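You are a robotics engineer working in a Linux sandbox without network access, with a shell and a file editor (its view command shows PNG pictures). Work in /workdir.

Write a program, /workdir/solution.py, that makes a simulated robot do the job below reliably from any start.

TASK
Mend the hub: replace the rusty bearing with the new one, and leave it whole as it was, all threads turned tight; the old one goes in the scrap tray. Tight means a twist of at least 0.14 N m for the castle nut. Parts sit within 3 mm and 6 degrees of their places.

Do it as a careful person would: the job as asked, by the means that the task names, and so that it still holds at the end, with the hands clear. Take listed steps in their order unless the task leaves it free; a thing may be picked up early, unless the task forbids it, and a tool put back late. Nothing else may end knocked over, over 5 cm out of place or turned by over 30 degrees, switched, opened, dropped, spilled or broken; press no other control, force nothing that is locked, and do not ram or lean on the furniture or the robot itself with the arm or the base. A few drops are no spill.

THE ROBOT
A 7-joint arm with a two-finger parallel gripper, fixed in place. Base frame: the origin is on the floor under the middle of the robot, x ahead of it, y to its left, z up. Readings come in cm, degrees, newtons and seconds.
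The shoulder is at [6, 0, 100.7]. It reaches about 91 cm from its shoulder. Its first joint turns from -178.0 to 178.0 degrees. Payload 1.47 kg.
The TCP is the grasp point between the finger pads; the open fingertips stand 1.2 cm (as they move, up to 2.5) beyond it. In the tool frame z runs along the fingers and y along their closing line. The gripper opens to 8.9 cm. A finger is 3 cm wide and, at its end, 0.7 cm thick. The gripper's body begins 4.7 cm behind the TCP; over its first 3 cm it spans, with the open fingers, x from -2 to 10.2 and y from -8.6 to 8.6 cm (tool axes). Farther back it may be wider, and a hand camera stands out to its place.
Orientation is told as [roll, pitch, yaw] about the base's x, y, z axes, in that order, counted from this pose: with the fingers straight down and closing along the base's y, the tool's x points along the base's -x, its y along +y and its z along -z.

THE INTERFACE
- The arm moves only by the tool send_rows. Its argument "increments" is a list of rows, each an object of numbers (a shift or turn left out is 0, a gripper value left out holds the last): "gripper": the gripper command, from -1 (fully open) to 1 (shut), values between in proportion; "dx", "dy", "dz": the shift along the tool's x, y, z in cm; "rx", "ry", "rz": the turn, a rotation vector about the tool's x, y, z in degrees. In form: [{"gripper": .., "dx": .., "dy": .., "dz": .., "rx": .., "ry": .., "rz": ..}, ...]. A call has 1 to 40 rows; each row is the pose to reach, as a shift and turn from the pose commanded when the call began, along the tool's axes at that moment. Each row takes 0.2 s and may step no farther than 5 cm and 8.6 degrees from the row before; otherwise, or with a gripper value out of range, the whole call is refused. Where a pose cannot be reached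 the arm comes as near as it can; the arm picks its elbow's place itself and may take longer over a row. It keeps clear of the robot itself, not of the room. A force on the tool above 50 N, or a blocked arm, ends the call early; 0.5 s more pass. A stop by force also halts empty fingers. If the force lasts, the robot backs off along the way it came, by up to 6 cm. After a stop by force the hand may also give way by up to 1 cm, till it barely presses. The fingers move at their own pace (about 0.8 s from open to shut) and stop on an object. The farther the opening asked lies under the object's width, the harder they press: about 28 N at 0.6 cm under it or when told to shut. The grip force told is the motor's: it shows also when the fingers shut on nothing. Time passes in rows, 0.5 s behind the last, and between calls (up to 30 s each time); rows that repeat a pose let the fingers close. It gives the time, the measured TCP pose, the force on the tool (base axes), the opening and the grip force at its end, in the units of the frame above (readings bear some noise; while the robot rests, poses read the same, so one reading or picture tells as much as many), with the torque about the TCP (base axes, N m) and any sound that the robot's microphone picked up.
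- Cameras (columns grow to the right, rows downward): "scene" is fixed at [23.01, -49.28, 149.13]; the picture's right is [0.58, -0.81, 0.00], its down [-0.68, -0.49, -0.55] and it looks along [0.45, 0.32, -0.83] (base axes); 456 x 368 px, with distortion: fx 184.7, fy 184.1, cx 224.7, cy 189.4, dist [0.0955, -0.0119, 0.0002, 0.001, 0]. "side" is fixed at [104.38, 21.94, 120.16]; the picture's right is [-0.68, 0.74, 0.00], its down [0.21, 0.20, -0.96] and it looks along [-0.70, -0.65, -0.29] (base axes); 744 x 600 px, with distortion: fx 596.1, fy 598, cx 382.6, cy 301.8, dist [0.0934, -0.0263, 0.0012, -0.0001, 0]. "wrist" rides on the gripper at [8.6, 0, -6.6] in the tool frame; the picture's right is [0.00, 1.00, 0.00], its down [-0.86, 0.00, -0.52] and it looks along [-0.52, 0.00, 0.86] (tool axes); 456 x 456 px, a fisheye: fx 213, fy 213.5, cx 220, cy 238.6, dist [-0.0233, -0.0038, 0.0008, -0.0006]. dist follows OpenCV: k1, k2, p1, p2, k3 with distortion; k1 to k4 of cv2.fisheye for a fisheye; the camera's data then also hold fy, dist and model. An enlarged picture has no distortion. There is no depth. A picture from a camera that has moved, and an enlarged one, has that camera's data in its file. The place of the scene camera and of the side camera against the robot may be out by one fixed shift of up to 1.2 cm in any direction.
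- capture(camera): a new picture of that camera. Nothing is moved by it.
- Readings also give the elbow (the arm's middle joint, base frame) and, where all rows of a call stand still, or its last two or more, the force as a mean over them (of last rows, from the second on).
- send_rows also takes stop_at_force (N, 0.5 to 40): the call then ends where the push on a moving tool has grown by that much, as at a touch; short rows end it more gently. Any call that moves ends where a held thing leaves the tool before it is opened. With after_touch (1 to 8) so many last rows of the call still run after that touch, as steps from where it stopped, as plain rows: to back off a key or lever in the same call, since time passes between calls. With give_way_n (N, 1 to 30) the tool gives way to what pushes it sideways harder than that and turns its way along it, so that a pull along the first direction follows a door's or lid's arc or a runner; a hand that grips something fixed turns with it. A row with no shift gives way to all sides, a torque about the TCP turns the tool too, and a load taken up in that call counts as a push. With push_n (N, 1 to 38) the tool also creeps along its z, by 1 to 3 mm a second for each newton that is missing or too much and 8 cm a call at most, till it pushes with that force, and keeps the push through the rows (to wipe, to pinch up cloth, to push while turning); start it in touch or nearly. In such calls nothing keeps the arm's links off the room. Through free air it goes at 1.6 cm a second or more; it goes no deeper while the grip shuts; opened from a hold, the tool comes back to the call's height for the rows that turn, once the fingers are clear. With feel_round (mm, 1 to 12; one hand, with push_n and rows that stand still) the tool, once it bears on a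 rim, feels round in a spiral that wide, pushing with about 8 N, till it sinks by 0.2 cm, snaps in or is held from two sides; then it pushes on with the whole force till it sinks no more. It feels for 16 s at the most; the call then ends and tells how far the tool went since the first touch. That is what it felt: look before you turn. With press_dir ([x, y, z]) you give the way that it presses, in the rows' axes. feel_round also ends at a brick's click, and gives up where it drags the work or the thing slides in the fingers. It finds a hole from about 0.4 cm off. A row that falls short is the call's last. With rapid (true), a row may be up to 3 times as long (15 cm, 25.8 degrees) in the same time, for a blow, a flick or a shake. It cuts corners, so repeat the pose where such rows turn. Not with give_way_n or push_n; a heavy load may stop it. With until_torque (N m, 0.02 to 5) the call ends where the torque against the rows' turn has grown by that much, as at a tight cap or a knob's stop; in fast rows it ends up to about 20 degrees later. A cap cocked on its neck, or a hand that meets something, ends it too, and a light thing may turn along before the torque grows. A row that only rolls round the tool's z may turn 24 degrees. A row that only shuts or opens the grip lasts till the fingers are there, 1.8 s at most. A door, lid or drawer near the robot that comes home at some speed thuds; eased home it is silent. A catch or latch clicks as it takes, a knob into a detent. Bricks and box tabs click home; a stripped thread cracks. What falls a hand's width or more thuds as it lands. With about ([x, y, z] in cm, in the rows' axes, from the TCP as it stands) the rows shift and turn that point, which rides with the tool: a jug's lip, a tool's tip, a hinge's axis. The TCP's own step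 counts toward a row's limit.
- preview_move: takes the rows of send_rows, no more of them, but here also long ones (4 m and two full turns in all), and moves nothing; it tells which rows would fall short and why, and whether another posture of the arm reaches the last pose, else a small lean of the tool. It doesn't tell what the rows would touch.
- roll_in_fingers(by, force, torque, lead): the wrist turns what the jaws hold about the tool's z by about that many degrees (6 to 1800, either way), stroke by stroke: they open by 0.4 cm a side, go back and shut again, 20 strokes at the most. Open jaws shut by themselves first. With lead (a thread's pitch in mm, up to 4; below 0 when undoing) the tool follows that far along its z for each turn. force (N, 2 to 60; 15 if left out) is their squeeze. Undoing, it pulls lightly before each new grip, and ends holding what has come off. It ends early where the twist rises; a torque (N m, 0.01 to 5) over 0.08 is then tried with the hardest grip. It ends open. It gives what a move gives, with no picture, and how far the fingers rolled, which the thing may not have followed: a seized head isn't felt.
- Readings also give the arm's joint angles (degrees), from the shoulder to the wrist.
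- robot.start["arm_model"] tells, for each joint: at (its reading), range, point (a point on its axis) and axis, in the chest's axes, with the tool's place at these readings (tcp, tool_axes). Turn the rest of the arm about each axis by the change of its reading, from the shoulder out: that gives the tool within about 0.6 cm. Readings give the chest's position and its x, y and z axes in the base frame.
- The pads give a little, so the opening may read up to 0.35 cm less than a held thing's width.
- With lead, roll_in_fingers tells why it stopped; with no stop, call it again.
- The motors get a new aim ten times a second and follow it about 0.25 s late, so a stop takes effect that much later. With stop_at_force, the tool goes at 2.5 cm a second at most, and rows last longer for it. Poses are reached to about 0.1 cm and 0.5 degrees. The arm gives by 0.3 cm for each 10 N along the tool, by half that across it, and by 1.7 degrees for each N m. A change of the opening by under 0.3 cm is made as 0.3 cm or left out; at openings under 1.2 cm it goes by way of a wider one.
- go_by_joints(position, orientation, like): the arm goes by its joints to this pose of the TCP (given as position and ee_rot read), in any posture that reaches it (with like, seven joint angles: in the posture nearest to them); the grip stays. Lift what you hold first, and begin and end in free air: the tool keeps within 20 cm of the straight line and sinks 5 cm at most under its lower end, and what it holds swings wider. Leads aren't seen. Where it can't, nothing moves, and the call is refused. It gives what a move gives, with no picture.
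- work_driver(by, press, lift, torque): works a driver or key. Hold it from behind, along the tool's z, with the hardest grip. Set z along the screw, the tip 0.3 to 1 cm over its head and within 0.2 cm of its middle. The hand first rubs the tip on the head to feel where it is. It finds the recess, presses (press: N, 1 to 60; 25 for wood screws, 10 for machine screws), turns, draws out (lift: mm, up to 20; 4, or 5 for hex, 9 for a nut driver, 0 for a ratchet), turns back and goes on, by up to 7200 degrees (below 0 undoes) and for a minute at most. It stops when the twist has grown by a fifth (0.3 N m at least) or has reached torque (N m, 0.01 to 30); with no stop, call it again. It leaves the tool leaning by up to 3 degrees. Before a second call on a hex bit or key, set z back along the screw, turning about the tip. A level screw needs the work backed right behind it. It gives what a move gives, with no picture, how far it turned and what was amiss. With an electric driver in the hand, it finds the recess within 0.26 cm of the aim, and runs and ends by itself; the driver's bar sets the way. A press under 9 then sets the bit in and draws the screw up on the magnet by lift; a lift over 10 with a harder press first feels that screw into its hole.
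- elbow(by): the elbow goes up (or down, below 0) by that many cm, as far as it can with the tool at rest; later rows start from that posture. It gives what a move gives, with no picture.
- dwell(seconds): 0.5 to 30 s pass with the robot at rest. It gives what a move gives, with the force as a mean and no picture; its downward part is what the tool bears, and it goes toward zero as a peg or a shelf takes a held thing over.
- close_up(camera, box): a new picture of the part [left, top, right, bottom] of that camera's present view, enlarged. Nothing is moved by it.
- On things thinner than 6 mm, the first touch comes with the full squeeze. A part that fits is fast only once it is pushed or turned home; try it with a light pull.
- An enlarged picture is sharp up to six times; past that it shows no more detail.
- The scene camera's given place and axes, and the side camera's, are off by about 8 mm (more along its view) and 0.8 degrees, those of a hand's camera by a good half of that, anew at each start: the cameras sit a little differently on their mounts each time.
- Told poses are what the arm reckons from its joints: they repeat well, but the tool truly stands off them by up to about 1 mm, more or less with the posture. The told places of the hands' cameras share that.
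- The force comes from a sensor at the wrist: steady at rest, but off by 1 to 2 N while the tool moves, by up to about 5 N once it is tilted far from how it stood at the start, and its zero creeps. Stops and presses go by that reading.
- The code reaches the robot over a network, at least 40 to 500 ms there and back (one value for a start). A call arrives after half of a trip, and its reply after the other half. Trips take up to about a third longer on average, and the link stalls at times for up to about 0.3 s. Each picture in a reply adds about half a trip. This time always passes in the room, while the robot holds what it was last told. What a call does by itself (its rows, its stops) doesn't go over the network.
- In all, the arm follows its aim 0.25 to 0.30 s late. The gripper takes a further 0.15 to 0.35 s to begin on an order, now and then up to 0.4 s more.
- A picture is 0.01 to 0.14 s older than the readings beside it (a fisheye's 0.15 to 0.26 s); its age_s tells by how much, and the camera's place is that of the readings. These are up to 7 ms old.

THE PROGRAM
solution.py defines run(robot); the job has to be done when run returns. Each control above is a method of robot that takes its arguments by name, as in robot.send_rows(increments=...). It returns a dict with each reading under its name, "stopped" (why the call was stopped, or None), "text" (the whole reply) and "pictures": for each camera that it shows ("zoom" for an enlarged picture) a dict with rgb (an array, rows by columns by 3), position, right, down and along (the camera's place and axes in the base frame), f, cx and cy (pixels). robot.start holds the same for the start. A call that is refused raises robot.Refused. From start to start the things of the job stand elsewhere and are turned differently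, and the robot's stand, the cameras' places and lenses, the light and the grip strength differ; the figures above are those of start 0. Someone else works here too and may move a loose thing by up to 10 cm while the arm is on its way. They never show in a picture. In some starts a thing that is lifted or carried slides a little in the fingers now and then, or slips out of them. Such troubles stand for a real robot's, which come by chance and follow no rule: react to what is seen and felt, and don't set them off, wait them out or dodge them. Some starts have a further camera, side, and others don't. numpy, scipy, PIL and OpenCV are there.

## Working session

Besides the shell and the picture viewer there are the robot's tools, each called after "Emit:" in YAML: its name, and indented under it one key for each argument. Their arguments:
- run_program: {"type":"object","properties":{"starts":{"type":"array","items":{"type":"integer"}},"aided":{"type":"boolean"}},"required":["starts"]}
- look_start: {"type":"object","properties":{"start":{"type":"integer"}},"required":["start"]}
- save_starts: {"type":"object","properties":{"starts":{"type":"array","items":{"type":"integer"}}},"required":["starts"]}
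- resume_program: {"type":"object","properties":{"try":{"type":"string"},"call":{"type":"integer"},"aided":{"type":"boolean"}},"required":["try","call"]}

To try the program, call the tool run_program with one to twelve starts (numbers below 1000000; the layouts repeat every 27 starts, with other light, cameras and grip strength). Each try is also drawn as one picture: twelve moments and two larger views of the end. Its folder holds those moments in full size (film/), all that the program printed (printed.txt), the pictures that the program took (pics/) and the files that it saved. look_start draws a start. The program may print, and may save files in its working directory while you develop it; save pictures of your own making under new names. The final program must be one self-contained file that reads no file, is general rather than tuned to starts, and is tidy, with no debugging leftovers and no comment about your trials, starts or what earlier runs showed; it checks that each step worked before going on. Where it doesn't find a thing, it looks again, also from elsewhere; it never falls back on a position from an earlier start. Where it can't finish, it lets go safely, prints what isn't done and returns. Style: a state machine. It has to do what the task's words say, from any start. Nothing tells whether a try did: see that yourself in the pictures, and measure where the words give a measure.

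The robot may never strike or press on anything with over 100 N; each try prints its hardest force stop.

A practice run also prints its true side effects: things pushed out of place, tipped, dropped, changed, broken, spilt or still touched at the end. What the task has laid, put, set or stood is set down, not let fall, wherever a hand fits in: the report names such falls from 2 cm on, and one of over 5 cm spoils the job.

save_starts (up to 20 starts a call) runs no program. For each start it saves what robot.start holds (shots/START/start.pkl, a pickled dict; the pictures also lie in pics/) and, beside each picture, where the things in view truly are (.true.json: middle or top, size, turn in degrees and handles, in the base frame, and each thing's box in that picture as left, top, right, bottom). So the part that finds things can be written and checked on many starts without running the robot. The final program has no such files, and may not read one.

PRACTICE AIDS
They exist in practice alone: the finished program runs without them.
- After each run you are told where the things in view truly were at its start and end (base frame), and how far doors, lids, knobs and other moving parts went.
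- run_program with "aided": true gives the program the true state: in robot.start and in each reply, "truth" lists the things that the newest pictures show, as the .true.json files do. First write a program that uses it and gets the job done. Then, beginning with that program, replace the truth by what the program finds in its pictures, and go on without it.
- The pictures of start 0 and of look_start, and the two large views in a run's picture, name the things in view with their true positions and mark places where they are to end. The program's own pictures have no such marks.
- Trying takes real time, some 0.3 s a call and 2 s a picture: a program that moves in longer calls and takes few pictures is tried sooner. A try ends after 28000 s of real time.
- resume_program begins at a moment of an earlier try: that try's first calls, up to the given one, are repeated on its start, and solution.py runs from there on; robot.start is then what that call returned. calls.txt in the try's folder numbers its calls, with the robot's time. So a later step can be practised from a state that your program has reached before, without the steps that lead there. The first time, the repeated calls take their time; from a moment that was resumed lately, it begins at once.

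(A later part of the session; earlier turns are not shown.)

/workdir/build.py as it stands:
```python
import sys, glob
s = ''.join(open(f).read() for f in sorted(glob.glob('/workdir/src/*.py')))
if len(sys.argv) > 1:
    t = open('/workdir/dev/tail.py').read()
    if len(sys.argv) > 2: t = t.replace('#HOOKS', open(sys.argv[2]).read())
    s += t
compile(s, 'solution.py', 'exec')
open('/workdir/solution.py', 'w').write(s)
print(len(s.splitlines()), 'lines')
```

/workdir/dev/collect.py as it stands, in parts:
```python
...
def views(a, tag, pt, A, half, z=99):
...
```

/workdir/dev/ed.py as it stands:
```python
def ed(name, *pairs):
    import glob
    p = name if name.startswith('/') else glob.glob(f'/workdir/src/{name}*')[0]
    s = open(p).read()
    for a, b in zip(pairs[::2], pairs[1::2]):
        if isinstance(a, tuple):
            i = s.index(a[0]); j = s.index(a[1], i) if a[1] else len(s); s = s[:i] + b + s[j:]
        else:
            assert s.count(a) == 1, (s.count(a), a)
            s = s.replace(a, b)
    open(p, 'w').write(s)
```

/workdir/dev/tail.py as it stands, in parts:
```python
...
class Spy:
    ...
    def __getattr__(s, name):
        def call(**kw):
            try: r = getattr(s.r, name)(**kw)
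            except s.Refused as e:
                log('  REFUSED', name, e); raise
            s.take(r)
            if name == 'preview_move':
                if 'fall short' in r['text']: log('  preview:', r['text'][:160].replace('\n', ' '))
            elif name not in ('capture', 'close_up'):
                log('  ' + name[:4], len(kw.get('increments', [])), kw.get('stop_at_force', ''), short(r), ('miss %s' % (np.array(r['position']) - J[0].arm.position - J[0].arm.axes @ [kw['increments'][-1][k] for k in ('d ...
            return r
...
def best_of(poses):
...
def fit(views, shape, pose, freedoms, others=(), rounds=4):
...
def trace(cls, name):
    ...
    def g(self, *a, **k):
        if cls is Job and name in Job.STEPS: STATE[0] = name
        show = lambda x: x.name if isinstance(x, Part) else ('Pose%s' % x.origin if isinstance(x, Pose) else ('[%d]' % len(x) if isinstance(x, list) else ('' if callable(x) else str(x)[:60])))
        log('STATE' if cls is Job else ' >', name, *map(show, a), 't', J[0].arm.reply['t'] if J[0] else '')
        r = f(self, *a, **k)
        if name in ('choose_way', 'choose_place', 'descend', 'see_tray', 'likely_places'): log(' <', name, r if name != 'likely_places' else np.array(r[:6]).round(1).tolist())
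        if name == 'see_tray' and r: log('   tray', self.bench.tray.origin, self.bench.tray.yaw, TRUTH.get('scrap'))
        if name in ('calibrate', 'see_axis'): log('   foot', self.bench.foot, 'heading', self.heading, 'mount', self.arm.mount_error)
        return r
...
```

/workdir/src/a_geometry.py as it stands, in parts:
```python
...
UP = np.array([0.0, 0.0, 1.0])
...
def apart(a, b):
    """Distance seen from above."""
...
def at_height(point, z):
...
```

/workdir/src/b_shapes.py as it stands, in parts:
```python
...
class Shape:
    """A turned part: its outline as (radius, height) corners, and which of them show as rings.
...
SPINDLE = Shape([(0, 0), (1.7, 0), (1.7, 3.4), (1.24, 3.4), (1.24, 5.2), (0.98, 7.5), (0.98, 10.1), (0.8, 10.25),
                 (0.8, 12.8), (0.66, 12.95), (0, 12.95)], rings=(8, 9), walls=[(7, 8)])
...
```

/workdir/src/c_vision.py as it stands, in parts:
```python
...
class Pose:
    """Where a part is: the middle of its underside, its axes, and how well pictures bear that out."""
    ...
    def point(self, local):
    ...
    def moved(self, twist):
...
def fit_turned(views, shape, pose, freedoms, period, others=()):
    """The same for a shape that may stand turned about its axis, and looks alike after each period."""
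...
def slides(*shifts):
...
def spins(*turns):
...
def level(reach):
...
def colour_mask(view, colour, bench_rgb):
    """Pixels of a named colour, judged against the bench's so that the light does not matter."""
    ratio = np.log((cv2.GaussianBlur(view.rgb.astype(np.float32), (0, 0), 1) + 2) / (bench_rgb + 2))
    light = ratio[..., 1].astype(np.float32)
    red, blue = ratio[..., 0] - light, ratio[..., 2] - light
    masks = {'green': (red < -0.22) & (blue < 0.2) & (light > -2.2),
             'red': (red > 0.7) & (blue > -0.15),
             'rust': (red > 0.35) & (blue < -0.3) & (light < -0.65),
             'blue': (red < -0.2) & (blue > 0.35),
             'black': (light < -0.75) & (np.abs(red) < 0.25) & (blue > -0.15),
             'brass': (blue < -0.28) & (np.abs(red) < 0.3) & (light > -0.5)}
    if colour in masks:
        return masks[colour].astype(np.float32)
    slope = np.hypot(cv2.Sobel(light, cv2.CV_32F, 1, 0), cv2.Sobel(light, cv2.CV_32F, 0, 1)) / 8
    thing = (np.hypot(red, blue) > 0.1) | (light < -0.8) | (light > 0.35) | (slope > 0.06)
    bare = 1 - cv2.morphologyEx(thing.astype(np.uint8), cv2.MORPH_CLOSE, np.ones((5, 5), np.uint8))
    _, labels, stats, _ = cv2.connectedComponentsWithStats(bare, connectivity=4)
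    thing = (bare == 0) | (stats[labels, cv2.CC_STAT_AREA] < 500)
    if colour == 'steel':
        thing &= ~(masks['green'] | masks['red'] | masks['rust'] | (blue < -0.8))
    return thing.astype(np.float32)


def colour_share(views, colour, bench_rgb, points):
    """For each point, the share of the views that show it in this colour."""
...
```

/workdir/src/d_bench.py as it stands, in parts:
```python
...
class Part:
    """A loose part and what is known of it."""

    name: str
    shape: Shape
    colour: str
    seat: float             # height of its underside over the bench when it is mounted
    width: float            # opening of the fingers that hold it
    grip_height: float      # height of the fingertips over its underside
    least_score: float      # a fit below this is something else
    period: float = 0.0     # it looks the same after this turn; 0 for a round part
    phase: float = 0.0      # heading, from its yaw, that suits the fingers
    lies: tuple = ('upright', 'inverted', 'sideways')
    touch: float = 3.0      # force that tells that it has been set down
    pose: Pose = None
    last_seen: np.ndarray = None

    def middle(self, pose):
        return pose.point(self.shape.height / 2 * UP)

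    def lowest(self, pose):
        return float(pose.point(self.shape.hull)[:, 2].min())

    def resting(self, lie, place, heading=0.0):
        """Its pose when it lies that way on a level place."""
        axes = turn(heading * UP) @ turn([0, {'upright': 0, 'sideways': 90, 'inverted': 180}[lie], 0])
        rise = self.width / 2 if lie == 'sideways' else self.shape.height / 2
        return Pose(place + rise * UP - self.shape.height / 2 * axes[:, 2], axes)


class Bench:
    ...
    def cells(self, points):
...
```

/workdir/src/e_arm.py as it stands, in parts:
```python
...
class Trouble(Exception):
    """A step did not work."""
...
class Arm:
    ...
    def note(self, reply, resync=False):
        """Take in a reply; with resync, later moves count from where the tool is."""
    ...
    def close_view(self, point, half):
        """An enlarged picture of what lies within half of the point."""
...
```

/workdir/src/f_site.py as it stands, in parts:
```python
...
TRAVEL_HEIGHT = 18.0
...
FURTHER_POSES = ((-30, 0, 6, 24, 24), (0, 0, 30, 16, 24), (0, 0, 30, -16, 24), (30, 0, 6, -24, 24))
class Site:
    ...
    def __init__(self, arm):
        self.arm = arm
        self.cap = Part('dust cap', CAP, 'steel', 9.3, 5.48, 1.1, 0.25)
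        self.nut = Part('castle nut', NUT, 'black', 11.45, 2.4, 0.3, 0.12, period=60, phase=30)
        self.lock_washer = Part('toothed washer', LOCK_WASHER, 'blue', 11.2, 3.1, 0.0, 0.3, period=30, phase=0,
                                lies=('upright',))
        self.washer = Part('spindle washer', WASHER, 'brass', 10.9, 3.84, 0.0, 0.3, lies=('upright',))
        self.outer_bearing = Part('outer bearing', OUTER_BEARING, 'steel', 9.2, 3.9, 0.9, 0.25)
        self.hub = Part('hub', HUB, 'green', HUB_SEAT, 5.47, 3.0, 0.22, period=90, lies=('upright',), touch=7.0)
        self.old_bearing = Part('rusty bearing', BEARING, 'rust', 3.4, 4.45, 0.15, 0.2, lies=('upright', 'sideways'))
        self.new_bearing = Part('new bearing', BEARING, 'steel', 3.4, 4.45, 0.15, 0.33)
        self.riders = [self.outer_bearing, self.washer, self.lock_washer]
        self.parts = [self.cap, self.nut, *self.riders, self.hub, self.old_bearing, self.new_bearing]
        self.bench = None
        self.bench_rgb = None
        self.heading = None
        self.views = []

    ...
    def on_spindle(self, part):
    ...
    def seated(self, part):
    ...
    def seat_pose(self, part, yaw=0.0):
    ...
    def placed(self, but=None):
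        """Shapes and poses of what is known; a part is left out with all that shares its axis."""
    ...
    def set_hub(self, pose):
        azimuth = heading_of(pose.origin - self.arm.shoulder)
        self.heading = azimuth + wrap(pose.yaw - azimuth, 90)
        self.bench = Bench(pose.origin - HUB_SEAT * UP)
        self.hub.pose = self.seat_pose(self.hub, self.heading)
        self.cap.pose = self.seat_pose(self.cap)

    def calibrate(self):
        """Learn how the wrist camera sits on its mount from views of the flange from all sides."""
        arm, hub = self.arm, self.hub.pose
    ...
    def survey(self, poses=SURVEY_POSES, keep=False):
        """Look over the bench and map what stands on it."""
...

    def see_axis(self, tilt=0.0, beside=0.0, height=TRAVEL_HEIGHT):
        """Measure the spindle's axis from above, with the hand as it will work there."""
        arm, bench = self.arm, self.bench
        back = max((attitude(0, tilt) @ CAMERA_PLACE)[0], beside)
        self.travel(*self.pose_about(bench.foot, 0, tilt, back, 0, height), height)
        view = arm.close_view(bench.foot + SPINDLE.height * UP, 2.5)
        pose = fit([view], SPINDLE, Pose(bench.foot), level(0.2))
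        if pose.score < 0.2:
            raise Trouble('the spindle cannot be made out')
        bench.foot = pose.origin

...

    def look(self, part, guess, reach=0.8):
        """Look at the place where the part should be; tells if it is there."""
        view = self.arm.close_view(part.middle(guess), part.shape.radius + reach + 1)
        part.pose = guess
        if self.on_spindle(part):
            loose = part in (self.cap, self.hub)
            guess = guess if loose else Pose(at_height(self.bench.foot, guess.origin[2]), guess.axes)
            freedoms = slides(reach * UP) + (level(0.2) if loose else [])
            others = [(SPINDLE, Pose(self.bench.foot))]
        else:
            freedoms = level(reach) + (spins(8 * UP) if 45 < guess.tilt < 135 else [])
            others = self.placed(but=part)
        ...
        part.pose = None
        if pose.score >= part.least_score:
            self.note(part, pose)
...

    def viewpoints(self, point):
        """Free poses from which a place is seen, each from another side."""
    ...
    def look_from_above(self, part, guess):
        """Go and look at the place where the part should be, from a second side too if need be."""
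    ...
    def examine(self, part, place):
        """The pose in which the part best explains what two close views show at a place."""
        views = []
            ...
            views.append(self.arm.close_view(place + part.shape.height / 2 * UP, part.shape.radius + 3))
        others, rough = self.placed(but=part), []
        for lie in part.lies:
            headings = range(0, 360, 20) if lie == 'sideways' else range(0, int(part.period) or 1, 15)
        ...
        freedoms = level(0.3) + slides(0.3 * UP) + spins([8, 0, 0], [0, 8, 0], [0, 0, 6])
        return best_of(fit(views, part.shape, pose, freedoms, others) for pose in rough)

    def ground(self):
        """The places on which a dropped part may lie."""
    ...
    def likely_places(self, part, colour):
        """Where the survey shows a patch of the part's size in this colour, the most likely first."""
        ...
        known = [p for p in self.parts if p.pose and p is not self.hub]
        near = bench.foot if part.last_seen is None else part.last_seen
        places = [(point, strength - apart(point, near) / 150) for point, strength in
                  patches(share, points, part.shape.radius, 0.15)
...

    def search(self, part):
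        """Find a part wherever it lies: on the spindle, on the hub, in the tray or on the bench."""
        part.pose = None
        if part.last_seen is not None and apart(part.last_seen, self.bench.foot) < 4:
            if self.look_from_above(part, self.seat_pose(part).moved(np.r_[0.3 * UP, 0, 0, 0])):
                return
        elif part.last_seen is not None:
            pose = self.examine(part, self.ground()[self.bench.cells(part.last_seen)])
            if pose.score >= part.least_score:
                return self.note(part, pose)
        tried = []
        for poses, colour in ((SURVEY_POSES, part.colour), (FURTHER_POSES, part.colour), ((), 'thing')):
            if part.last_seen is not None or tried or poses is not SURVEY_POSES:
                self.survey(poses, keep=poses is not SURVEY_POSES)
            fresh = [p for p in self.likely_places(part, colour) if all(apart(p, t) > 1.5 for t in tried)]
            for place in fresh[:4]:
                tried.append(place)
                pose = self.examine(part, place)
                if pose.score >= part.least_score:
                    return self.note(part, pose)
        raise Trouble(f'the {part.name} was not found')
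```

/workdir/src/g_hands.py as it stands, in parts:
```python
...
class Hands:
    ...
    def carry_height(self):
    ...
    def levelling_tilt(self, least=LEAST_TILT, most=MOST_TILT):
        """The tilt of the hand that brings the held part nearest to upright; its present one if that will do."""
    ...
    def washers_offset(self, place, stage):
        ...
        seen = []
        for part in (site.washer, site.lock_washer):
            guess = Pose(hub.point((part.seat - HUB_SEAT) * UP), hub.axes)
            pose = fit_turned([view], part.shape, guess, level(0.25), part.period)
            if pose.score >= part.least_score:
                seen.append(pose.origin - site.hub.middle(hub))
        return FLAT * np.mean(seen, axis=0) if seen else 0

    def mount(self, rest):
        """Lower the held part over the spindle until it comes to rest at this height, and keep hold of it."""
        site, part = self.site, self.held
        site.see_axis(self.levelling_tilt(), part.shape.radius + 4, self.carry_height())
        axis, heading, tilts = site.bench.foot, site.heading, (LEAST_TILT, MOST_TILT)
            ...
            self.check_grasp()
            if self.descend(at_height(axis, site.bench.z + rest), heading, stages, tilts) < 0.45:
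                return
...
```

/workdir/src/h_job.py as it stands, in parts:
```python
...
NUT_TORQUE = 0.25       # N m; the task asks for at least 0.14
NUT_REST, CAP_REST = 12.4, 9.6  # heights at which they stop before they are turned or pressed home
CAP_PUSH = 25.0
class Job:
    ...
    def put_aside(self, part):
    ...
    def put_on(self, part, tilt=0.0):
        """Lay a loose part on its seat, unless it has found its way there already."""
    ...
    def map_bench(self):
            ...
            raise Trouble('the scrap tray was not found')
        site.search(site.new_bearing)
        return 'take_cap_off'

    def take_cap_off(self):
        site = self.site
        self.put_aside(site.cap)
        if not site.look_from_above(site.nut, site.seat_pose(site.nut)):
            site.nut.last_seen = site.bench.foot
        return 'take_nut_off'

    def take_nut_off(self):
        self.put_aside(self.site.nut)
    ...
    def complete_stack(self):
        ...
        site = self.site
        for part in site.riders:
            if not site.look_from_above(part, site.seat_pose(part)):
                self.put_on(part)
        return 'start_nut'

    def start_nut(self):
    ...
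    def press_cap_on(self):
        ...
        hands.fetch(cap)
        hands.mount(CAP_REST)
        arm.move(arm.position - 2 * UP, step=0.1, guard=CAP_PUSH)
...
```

```bash
cd /workdir && grep "PROBE\|foot" runs/027_start10/log.txt | cut -c1-75; python dev/show.py 025_start10 28 29 68 69-73 79-82 84 111-112
```

```text
   foot [ 65.76 -30.42  73.98] heading -45.000479842835155 mount [ 0.34 -0.
PROBE 8.6 [-0.  5.  0.] seen off [-0.03 -0.02] miss [ 0.03 -0.02] cam [ 8.6
PROBE 8.6 [ 0. -5. -0.] seen off [ 0.01 -0.02] miss [0.11 0.02] cam [ 8.64 
PROBE 8.6 [-0.  5.  0.] seen off [-0.02 -0.03] miss [0.08 0.  ] cam [ 8.62 
PROBE 8.6 [ 0. -5. -0.] seen off [-0.01 -0.03] miss [ 0.08 -0.  ] cam [ 8.6
PROBE 8.6 [-5. -0. -0.] seen off [-0.01 -0.01] miss [0.02 0.  ] cam [ 8.63 
PROBE 8.6 [ 3. -0.  0.] seen off [-0.02 -0.01] miss [ 0.09 -0.02] cam [ 8.6
PROBE 8.6 [0. 0. 4.] seen off [-0.01 -0.01] miss [0.04 0.03] cam [ 8.65 -0.
PROBE 8.6 [ 0.  0. -2.] seen off [-0.02 -0.01] miss [0.06 0.  ] cam [ 8.63 
PROBE 8.6 [0.  0.3 0. ] seen off [-0.02 -0.01] miss [ 0.06 -0.01] cam [ 8.6
PROBE 8.6 [-0.  -0.3 -0. ] seen off [-0.01 -0.01] miss [ 0.04 -0.  ] cam [ 
PROBE 8.6 [0. 0. 0.] seen off [-0.01 -0.01] miss [ 0.04 -0.  ] cam [ 8.65 -
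PROBE 8.6 [0. 0. 0.] seen off [-0.02 -0.  ] miss [ 0.05 -0.01] cam [ 8.64 -
PROBE 0 [-0.  5.  0.] seen off [ 0.01 -0.01] miss [0.05 0.  ] cam [ 8.62  0
PROBE 0 [ 0. -5. -0.] seen off [ 0.02 -0.01] miss [0.05 0.02] cam [ 8.63  0
PROBE 0 [-0.  5.  0.] seen off [ 0.02 -0.02] miss [0.09 0.02] cam [ 8.62 -0
PROBE 0 [ 0. -5. -0.] seen off [ 0.02 -0.01] miss [0.03 0.01] cam [ 8.64 -0
PROBE 0 [-5. -0. -0.] seen off [ 0.02 -0.01] miss [ 0.04 -0.  ] cam [ 8.62 
PROBE 0 [ 3. -0.  0.] seen off [ 0.03 -0.02] miss [0.1 0. ] cam [ 8.62  0. 
PROBE 0 [0. 0. 4.] seen off [ 0.02 -0.01] miss [0.03 0.03] cam [ 8.62 -0.01
PROBE 0 [ 0.  0. -2.] seen off [ 0.03 -0.02] miss [ 0.05 -0.  ] cam [ 8.65 
PROBE 0 [0.  0.3 0. ] seen off [ 0.02 -0.02] miss [ 0.06 -0.02] cam [ 8.63 
PROBE 0 [-0.  -0.3 -0. ] seen off [ 0.02 -0.02] miss [ 0.06 -0.04] cam [ 8.
PROBE 0 [0. 0. 0.] seen off [ 0.02 -0.02] miss [ 0.06 -0.04] cam [ 8.63 -0.
PROBE 0 [0. 0. 0.] seen off [ 0.02 -0.02] miss [ 0.06 -0.04] cam [ 8.63 -0.
PROBE 14 [-0.  5.  0.] seen off [-0.04  0.  ] miss [0.03 0.03] cam [ 8.63 -
PROBE 14 [ 0. -5. -0.] seen off [-0.05 -0.  ] miss [0.03 0.01] cam [ 8.63 -
PROBE 14 [-0.  5.  0.] seen off [-0.05 -0.  ] miss [0.05 0.02] cam [ 8.62 -
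PROBE 14 [ 0. -5. -0.] seen off [-0.05 -0.01] miss [0.05 0.01] cam [ 8.64 -
PROBE 14 [-5. -0. -0.] seen off [-0.02 -0.  ] miss [ 0.04 -0.06] cam [ 8.66
PROBE 14 [ 3. -0.  0.] seen off [-0.01  0.01] miss [ 0.08 -0.02] cam [ 8.65
PROBE 14 [0. 0. 4.] seen off [-0.06  0.  ] miss [0.05 0.06] cam [ 8.64 -0.0
PROBE 14 [ 0.  0. -2.] seen off [-0.03 -0.02] miss [ 0.08 -0.  ] cam [ 8.66
PROBE 14 [0.  0.3 0. ] seen off [-0.03 -0.01] miss [0.08 0.03] cam [ 8.65  
PROBE 14 [-0.  -0.3 -0. ] seen off [-0.03 -0.02] miss [0.1 0. ] cam [ 8.63 
PROBE 14 [0. 0. 0.] seen off [-0.03 -0.02] miss [0.1 0. ] cam [ 8.63 -0.   
PROBE 14 [0. 0. 0.] seen off [-0.03 -0.02] miss [0.1 0. ] cam [ 8.63 -0.   
```

View /workdir/pics/s.png

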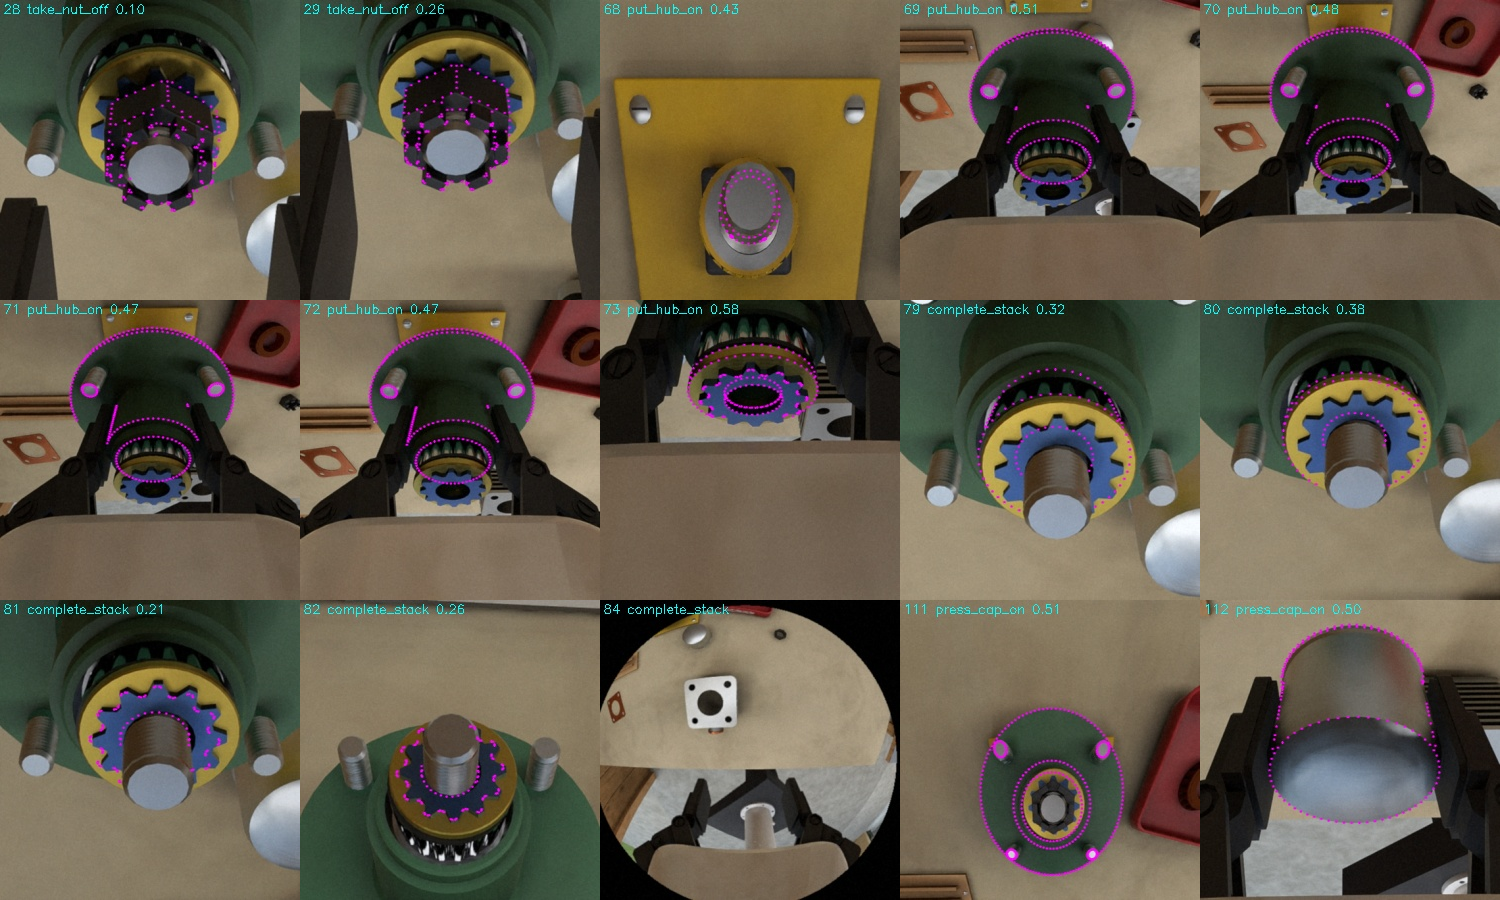

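```bash
cd /workdir/dev && python - <<'E'
from ed import ed
ed('c_', "'brass': (blue < -0.28) & (np.abs(red) < 0.3) & (light > -0.5)}", "'brass': (blue < -0.28) & (red > -0.1) & (red < 0.45)}")
ed('d_', "    touch: float = 3.0 ", "    tinted: float = 0.0     # radius of a ring on its top that shows its colour, where that tells it from others\n    touch: float = 3.0 ")
ed('f_', '''                                lies=('upright',))''', '''                                lies=('upright',), tinted=1.15)''',
"10.9, 3.84, 0.0, 0.3, lies=('upright',))", "10.9, 3.84, 0.0, 0.25, lies=('upright',), tinted=1.75)",
"11.2, 3.1, 0.0, 0.3, period=30, phase=0,", "11.2, 3.1, 0.0, 0.25, period=30,",
"0.2, lies=('upright', 'sideways'))", "0.2,\n                                lies=('upright', 'sideways'), tinted=1.6)",
"def see_axis(self, tilt=0.0, beside=0.0, height=TRAVEL_HEIGHT):", "def see_axis(self, tilt=0.0, height=TRAVEL_HEIGHT):",
"[0], beside)", "[0], 6.5)",
("    def look(self", "    def viewpoints("), '''    def recognise(self, part, pose, view):
        """Take a fitted pose for the part's if the edges and the colour bear it out; tells if they do."""
        part.pose = None
        if pose.score < part.least_score:
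            return False
        if part.tinted and pose.tilt < 45:
            ring = pose.point(Shape.ring(part.shape.height * UP, part.tinted)[0])[None]
            if colour_share([view], part.colour, self.bench_rgb, ring).mean() < 0.25:
                return False
        self.note(part, pose)
        return True

    def look(self, part, guess, reach=0.8):
        """Look at the place where the part should be; tells if it is there."""
        view = self.arm.close_view(part.middle(guess), part.shape.radius + reach + 1)
        part.pose, period = guess, part.period
        if not self.on_spindle(part):
            freedoms, others = level(reach), self.placed(but=part)
            if 45 < guess.tilt < 135:
                freedoms, period = freedoms + spins(8 * UP), 0
        elif part in (self.cap, self.hub):
            freedoms, others = level(0.2) + slides(reach * UP), []
        else:
            guess = Pose(at_height(self.bench.foot, guess.origin[2]), guess.axes)
            freedoms, others = slides(0.1 * view.hand[1][:, 1], reach * UP), [(SPINDLE, Pose(self.bench.foot))]
        return self.recognise(part, fit_turned([view], part.shape, guess, freedoms, period, others), view)

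''',
'''"""The pose in which the part best explains what two close views show at a place."""''', '''"""Look at a place from two sides; tells if the part lies there, whichever way."""''',
'''        others, rough = self.placed(but=part), []
''','''        if not views:
            return False
        others, rough = self.placed(), []
''',
"        return best_of(fit(views, part.shape, pose, freedoms, others) for pose in rough)\n",
"        return self.recognise(part, best_of(fit(views, part.shape, pose, freedoms, others) for pose in rough), views[0])\n",
("    def search(", None), '''    def search(self, part):
        """Find a part wherever it lies: on the spindle, on the hub, in the tray or on the bench."""
        part.pose = None
        if apart(part.last_seen, self.bench.foot) < 4:
            if self.look_from_above(part, self.seat_pose(part).moved(np.r_[0.3 * UP, 0, 0, 0])):
                return
        elif self.examine(part, self.ground()[self.bench.cells(part.last_seen)]):
            return
        self.survey()
        self.comb(part)

    def comb(self, part):
        """Examine the places that the survey suggests; failing those, survey further out."""
        tried = []
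        for further, colour in ((False, part.colour), (True, part.colour), (False, 'thing')):
            if further:
                self.survey(FURTHER_POSES, keep=True)
            fresh = [p for p in self.likely_places(part, colour) if all(apart(p, t) > 1.5 for t in tried)]
            for place in fresh[:4]:
                tried.append(place)
                if self.examine(part, place):
                    return
        raise Trouble(f'the {part.name} was not found')


''',
"        near = bench.foot if part.last_seen is None else part.last_seen\n", "",
"apart(point, near) / 150", "apart(point, part.last_seen) / 150",
"        self.cap.pose = self.seat_pose(self.cap)\n", "        self.cap.pose = self.seat_pose(self.cap)\n        for part in self.parts:\n            part.last_seen = self.bench.foot\n")
ed('g_', "site.see_axis(self.levelling_tilt(), part.shape.radius + 4, self.carry_height())", "site.see_axis(self.levelling_tilt(), self.carry_height())",
"tilts) < 0.45:", "tilts) < 0.35:")
ed('h_', "        site.search(site.new_bearing)", "        site.comb(site.new_bearing)",
("    def take_cap_off", "    def take_nut_off"), '''    def take_cap_off(self):
        self.put_aside(self.site.cap)
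        return 'take_nut_off'

''',
("        for part in site.riders:", "        return 'start_nut'\n"), '''        for part in (site.washer, site.lock_washer):
            if part.pose is None:
                site.look_from_above(part, site.seat_pose(part))
        if not site.seated(site.washer):
            for part in filter(site.on_spindle, (site.lock_washer, site.washer)):
                self.put_aside(part)
            self.put_on(site.outer_bearing)
            self.put_on(site.washer)
        self.put_on(site.lock_washer)
''',
"NUT_REST, CAP_REST = 12.4, 9.6  # heights at which they stop before they are turned or pressed home", "NUT_REST = 12.4         # height at which the nut meets its thread",
"mount(CAP_REST)", "mount(cap.seat)")
ed('f_', '''        self.riders = [self.outer_bearing, self.washer, self.lock_washer]
        self.parts = [self.cap, self.nut, *self.riders, self.hub, self.old_bearing, self.new_bearing]
''','''        self.parts = [self.cap, self.nut, self.lock_washer, self.washer, self.outer_bearing, self.hub,
                      self.old_bearing, self.new_bearing]
''')
ed('/workdir/dev/tail.py', "elif name not in ('capture', 'close_up'):", "elif name not in ('capture', 'close_up', 'dwell'):",
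"'likely_places'): log", "'likely_places', 'examine'): log")
E
cd .. && python build.py dev
```

```text
1668 lines
```

Emit:
run_program:
  starts: [1,3,4,5,7,8,9,11]
  aided: true

```text
start 1: the program ran to its end; ended at 1291 s after 576 calls; force stops 0; side effects: none; picture: runs/028_start1/film.png
truly, at the start (base frame, cm): new bearing middle [47.9, 24.8, 74.8], turned -8.0 degrees; flanged hub body middle [63.0, 25.0, 80.6], turned -90.0 degrees; dust cap middle [63.0, 25.0, 85.5], turned -90.0 degrees; scrap top [59.1, 4.2, 74.4], turned -163.0 degrees; copper head gasket middle [41.0, 49.0, 74.1], turned -80.0 degrees
truly, at the end (base frame, cm): new bearing middle [63.1, 25.0, 78.2], turned 38.0 degrees; flanged hub body middle [63.1, 25.0, 80.6], turned -90.0 degrees; dust cap middle [63.1, 25.0, 85.5], turned -90.0 degrees; rusty bearing middle [59.1, 4.2, 75.2], turned -150.0 degrees; scrap top [59.1, 4.2, 74.4], turned -163.0 degrees; finned cylinder middle [37.0, 15.0, 77.3], turned 0.0 degrees; copper head gasket middle [41.0, 49.0, 74.1], turned -80.0 degrees; scrap tray middle [59.1, 4.2, 75.5], turned -163.0 degrees
Trouble with putting the castle nut back: the fingers did not close on the castle nut
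The hub is mended.

start 3: the program ran to its end; ended at 1282 s after 559 calls; force stops 0; side effects: none; picture: runs/028_start3/film.png
truly, at the start (base frame, cm): new bearing middle [45.3, -53.9, 74.8], turned 53.0 degrees; flanged hub body middle [58.7, -44.5, 80.6], turned -135.0 degrees; dust cap middle [58.7, -44.5, 85.5], turned -135.0 degrees; scrap top [33.1, -60.2, 74.4], turned -139.0 degrees; finned cylinder middle [33.2, -33.3, 77.3], turned -45.0 degrees
truly, at the end (base frame, cm): new bearing middle [58.7, -44.6, 78.2], turned 113.0 degrees; flanged hub body middle [58.8, -44.7, 80.6], turned -136.0 degrees; dust cap middle [58.8, -44.7, 85.5], turned -136.0 degrees; rusty bearing middle [33.8, -60.1, 75.2], turned -120.0 degrees; scrap top [33.1, -60.2, 74.4], turned -139.0 degrees; finned cylinder middle [33.2, -33.3, 77.3], turned -45.0 degrees; copper head gasket middle [60.1, -12.0, 74.1], turned -125.0 degrees
Trouble with laying the rusty bearing in the scrap tray: there is no place for the rusty bearing
The hub is mended.

start 4: the program ran to its end; ended at 1045 s after 475 calls; force stops 0; side effects: none; picture: runs/028_start4/film.png
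truly, at the start (base frame, cm): new bearing middle [35.8, -45.8, 74.8], turned 92.0 degrees; flanged hub body middle [62.2, -33.9, 80.6], turned -135.0 degrees; dust cap middle [62.2, -33.9, 85.5], turned -135.0 degrees; scrap top [49.2, -53.6, 74.4], turned -132.0 degrees; finned cylinder middle [36.8, -22.6, 77.3], turned -45.0 degrees
truly, at the end (base frame, cm): new bearing middle [62.3, -34.0, 78.2], turned 91.0 degrees; flanged hub body middle [62.2, -34.0, 80.6], turned -135.0 degrees; dust cap middle [62.2, -34.0, 85.5], turned -135.0 degrees; rusty bearing middle [49.3, -53.6, 75.2], turned -133.0 degrees; scrap top [49.2, -53.6, 74.4], turned -132.0 degrees; finned cylinder middle [36.8, -22.6, 77.3], turned -45.0 degrees; copper head gasket middle [63.7, -1.4, 74.1], turned -125.0 degrees
The hub is mended.

start 5: the program ran to its end; ended at 1149 s after 465 calls; force stops 0; side effects: none; picture: runs/028_start5/film.png
truly, at the start (base frame, cm): new bearing middle [55.9, -35.7, 74.8], turned -148.0 degrees; flanged hub body middle [65.8, -30.4, 80.6], turned -135.0 degrees; dust cap middle [65.8, -30.4, 85.5], turned -135.0 degrees; scrap top [44.4, -42.9, 74.4], turned -145.0 degrees; scrap tray middle [44.4, -42.9, 75.5], turned -145.0 degrees; finned cylinder middle [40.3, -19.1, 77.3], turned -45.0 degrees
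truly, at the end (base frame, cm): new bearing middle [65.8, -30.4, 78.2], turned 138.0 degrees; flanged hub body middle [65.8, -30.4, 80.6], turned -135.0 degrees; dust cap middle [65.8, -30.4, 85.5], turned -135.0 degrees; rusty bearing middle [44.5, -43.0, 75.2], turned -135.0 degrees; scrap top [44.4, -42.9, 74.4], turned -145.0 degrees; finned cylinder middle [40.3, -19.1, 77.3], turned -45.0 degrees; copper head gasket middle [67.2, 2.2, 74.1], turned -125.0 degrees
The hub is mended.

start 7: the program did not end by itself; ended at 638 s after 354 calls; force stops 0; side effects: th hub is still touched; picture: runs/028_start7/film.png
truly, at the start (base frame, cm): new bearing middle [37.9, -49.6, 74.8], turned 101.0 degrees; flanged hub body middle [65.8, -30.4, 80.6], turned -135.0 degrees; dust cap middle [65.8, -30.4, 85.5], turned -135.0 degrees; scrap top [55.1, -49.4, 74.4], turned -135.0 degrees; finned cylinder middle [40.3, -19.1, 77.3], turned -45.0 degrees
truly, at the end (base frame, cm): new bearing middle [65.8, -30.4, 78.2], turned 97.0 degrees; flanged hub body middle [65.8, -30.4, 90.9], turned -135.0 degrees; outer bearing middle [65.9, -30.4, 94.3], turned -135.0 degrees; spindle washer middle [66.0, -30.5, 95.3], turned -135.0 degrees; toothed lock washer middle [66.0, -30.5, 95.6], turned -135.0 degrees; castle nut middle [52.8, -36.4, 74.8], turned 45.0 degrees; dust cap middle [51.8, -28.8, 76.2], turned -135.0 degrees; rusty bearing middle [55.0, -49.1, 75.2], turned -103.0 degrees; scrap top [55.1, -49.4, 74.4], turned -135.0 degrees; scrap tray middle [55.1, -49.4, 75.5], turned -135.0 degrees; leaflet middle [79.8, -54.5, 87.3], turned -138.0 degrees; finned cylinder middle [40.3, -19.1, 77.3], turned -45.0 degrees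; copper head gasket middle [67.2, 2.2, 74.1], turned -125.0 degrees

start 8: the simulator could not run this start; take another

start 9: the program ran to its end; ended at 1293 s after 545 calls; force stops 0; side effects: none; picture: runs/028_start9/film.png
truly, at the start (base frame, cm): new bearing middle [48.9, -0.2, 74.8], turned 79.0 degrees; flanged hub body middle [63.0, 10.0, 80.6], turned -90.0 degrees; dust cap middle [63.0, 10.0, 85.5], turned -90.0 degrees; scrap top [59.7, -11.9, 74.4], turned 163.0 degrees; finned cylinder middle [37.0, 0.0, 77.3], turned 0.0 degrees; scrap tray middle [59.7, -11.9, 75.5], turned 163.0 degrees
truly, at the end (base frame, cm): new bearing middle [63.0, 10.0, 78.2], turned -14.0 degrees; flanged hub body middle [63.0, 10.0, 80.6], turned -90.0 degrees; dust cap middle [63.0, 10.0, 85.5], turned -90.0 degrees; rusty bearing middle [59.8, -11.8, 75.2], turned -33.0 degrees; scrap top [59.7, -11.9, 74.4], turned 163.0 degrees; finned cylinder middle [37.0, 0.0, 77.3], turned 0.0 degrees; copper head gasket middle [41.0, 34.0, 74.1], turned -80.0 degrees
Trouble with seating the new bearing: a pose is out of reach
Trouble with putting the castle nut back: the part slipped out of the fingers
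The hub is mended.

start 11: the program did not end by itself; ended at 1088 s after 468 calls; force stops 0; side effects: th cap is still touched; picture: runs/028_start11/film.png
truly, at the start (base frame, cm): new bearing middle [12.4, -65.1, 74.8], turned -44.0 degrees; flanged hub body middle [25.0, -63.0, 80.6], turned -180.0 degrees; dust cap middle [25.0, -63.0, 85.5], turned -180.0 degrees; scrap top [-0.4, -55.1, 74.4], turned -15.0 degrees; scrap tray middle [-0.4, -55.1, 75.5], turned -15.0 degrees
truly, at the end (base frame, cm): new bearing middle [25.1, -63.0, 78.2], turned -14.0 degrees; flanged hub body middle [25.0, -63.0, 80.6], turned 179.0 degrees; spindle washer middle [25.1, -63.0, 85.0], turned 179.0 degrees; castle nut middle [25.0, -63.0, 86.3], turned 0.0 degrees; dust cap middle [27.8, -29.0, 90.9], turned -180.0 degrees; rusty bearing middle [-0.1, -55.1, 75.2], turned 179.0 degrees; scrap top [-0.4, -55.1, 74.4], turned -15.0 degrees; finned cylinder middle [15.0, -37.0, 77.3], turned -90.0 degrees; copper head gasket middle [49.1, -41.0, 74.1], turned -170.0 degrees; scrap tray middle [-0.4, -55.1, 75.5], turned -15.0 degrees
Trouble with seating the new bearing: the part slipped out of the fingers
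```

```bash
cd /workdir && ls && wc -l src/*.py && ls runs | tail -20 && tail -5 runs/028_start7/printed.txt runs/028_start11/printed.txt && tail -5 runs/028_start7/calls.txt runs/028_start11/calls.txt
```

```text
build.py
dev
pics
runs
shots
solution.py
src
start0
   71 src/a_geometry.py
  153 src/b_shapes.py
  245 src/c_vision.py
  111 src/d_bench.py
  144 src/e_arm.py
  327 src/f_site.py
  331 src/g_hands.py
  182 src/h_job.py
 1564 total
020_start8
020_start9
021_start10
021_start18
021_start2
022_start2
023_start10
024_start10
025_start10
025_start18
026_start10
027_start10
028_start1
028_start11
028_start3
028_start4
028_start5
028_start7
028_start8
028_start9tail: option used in invalid context -- 5
```

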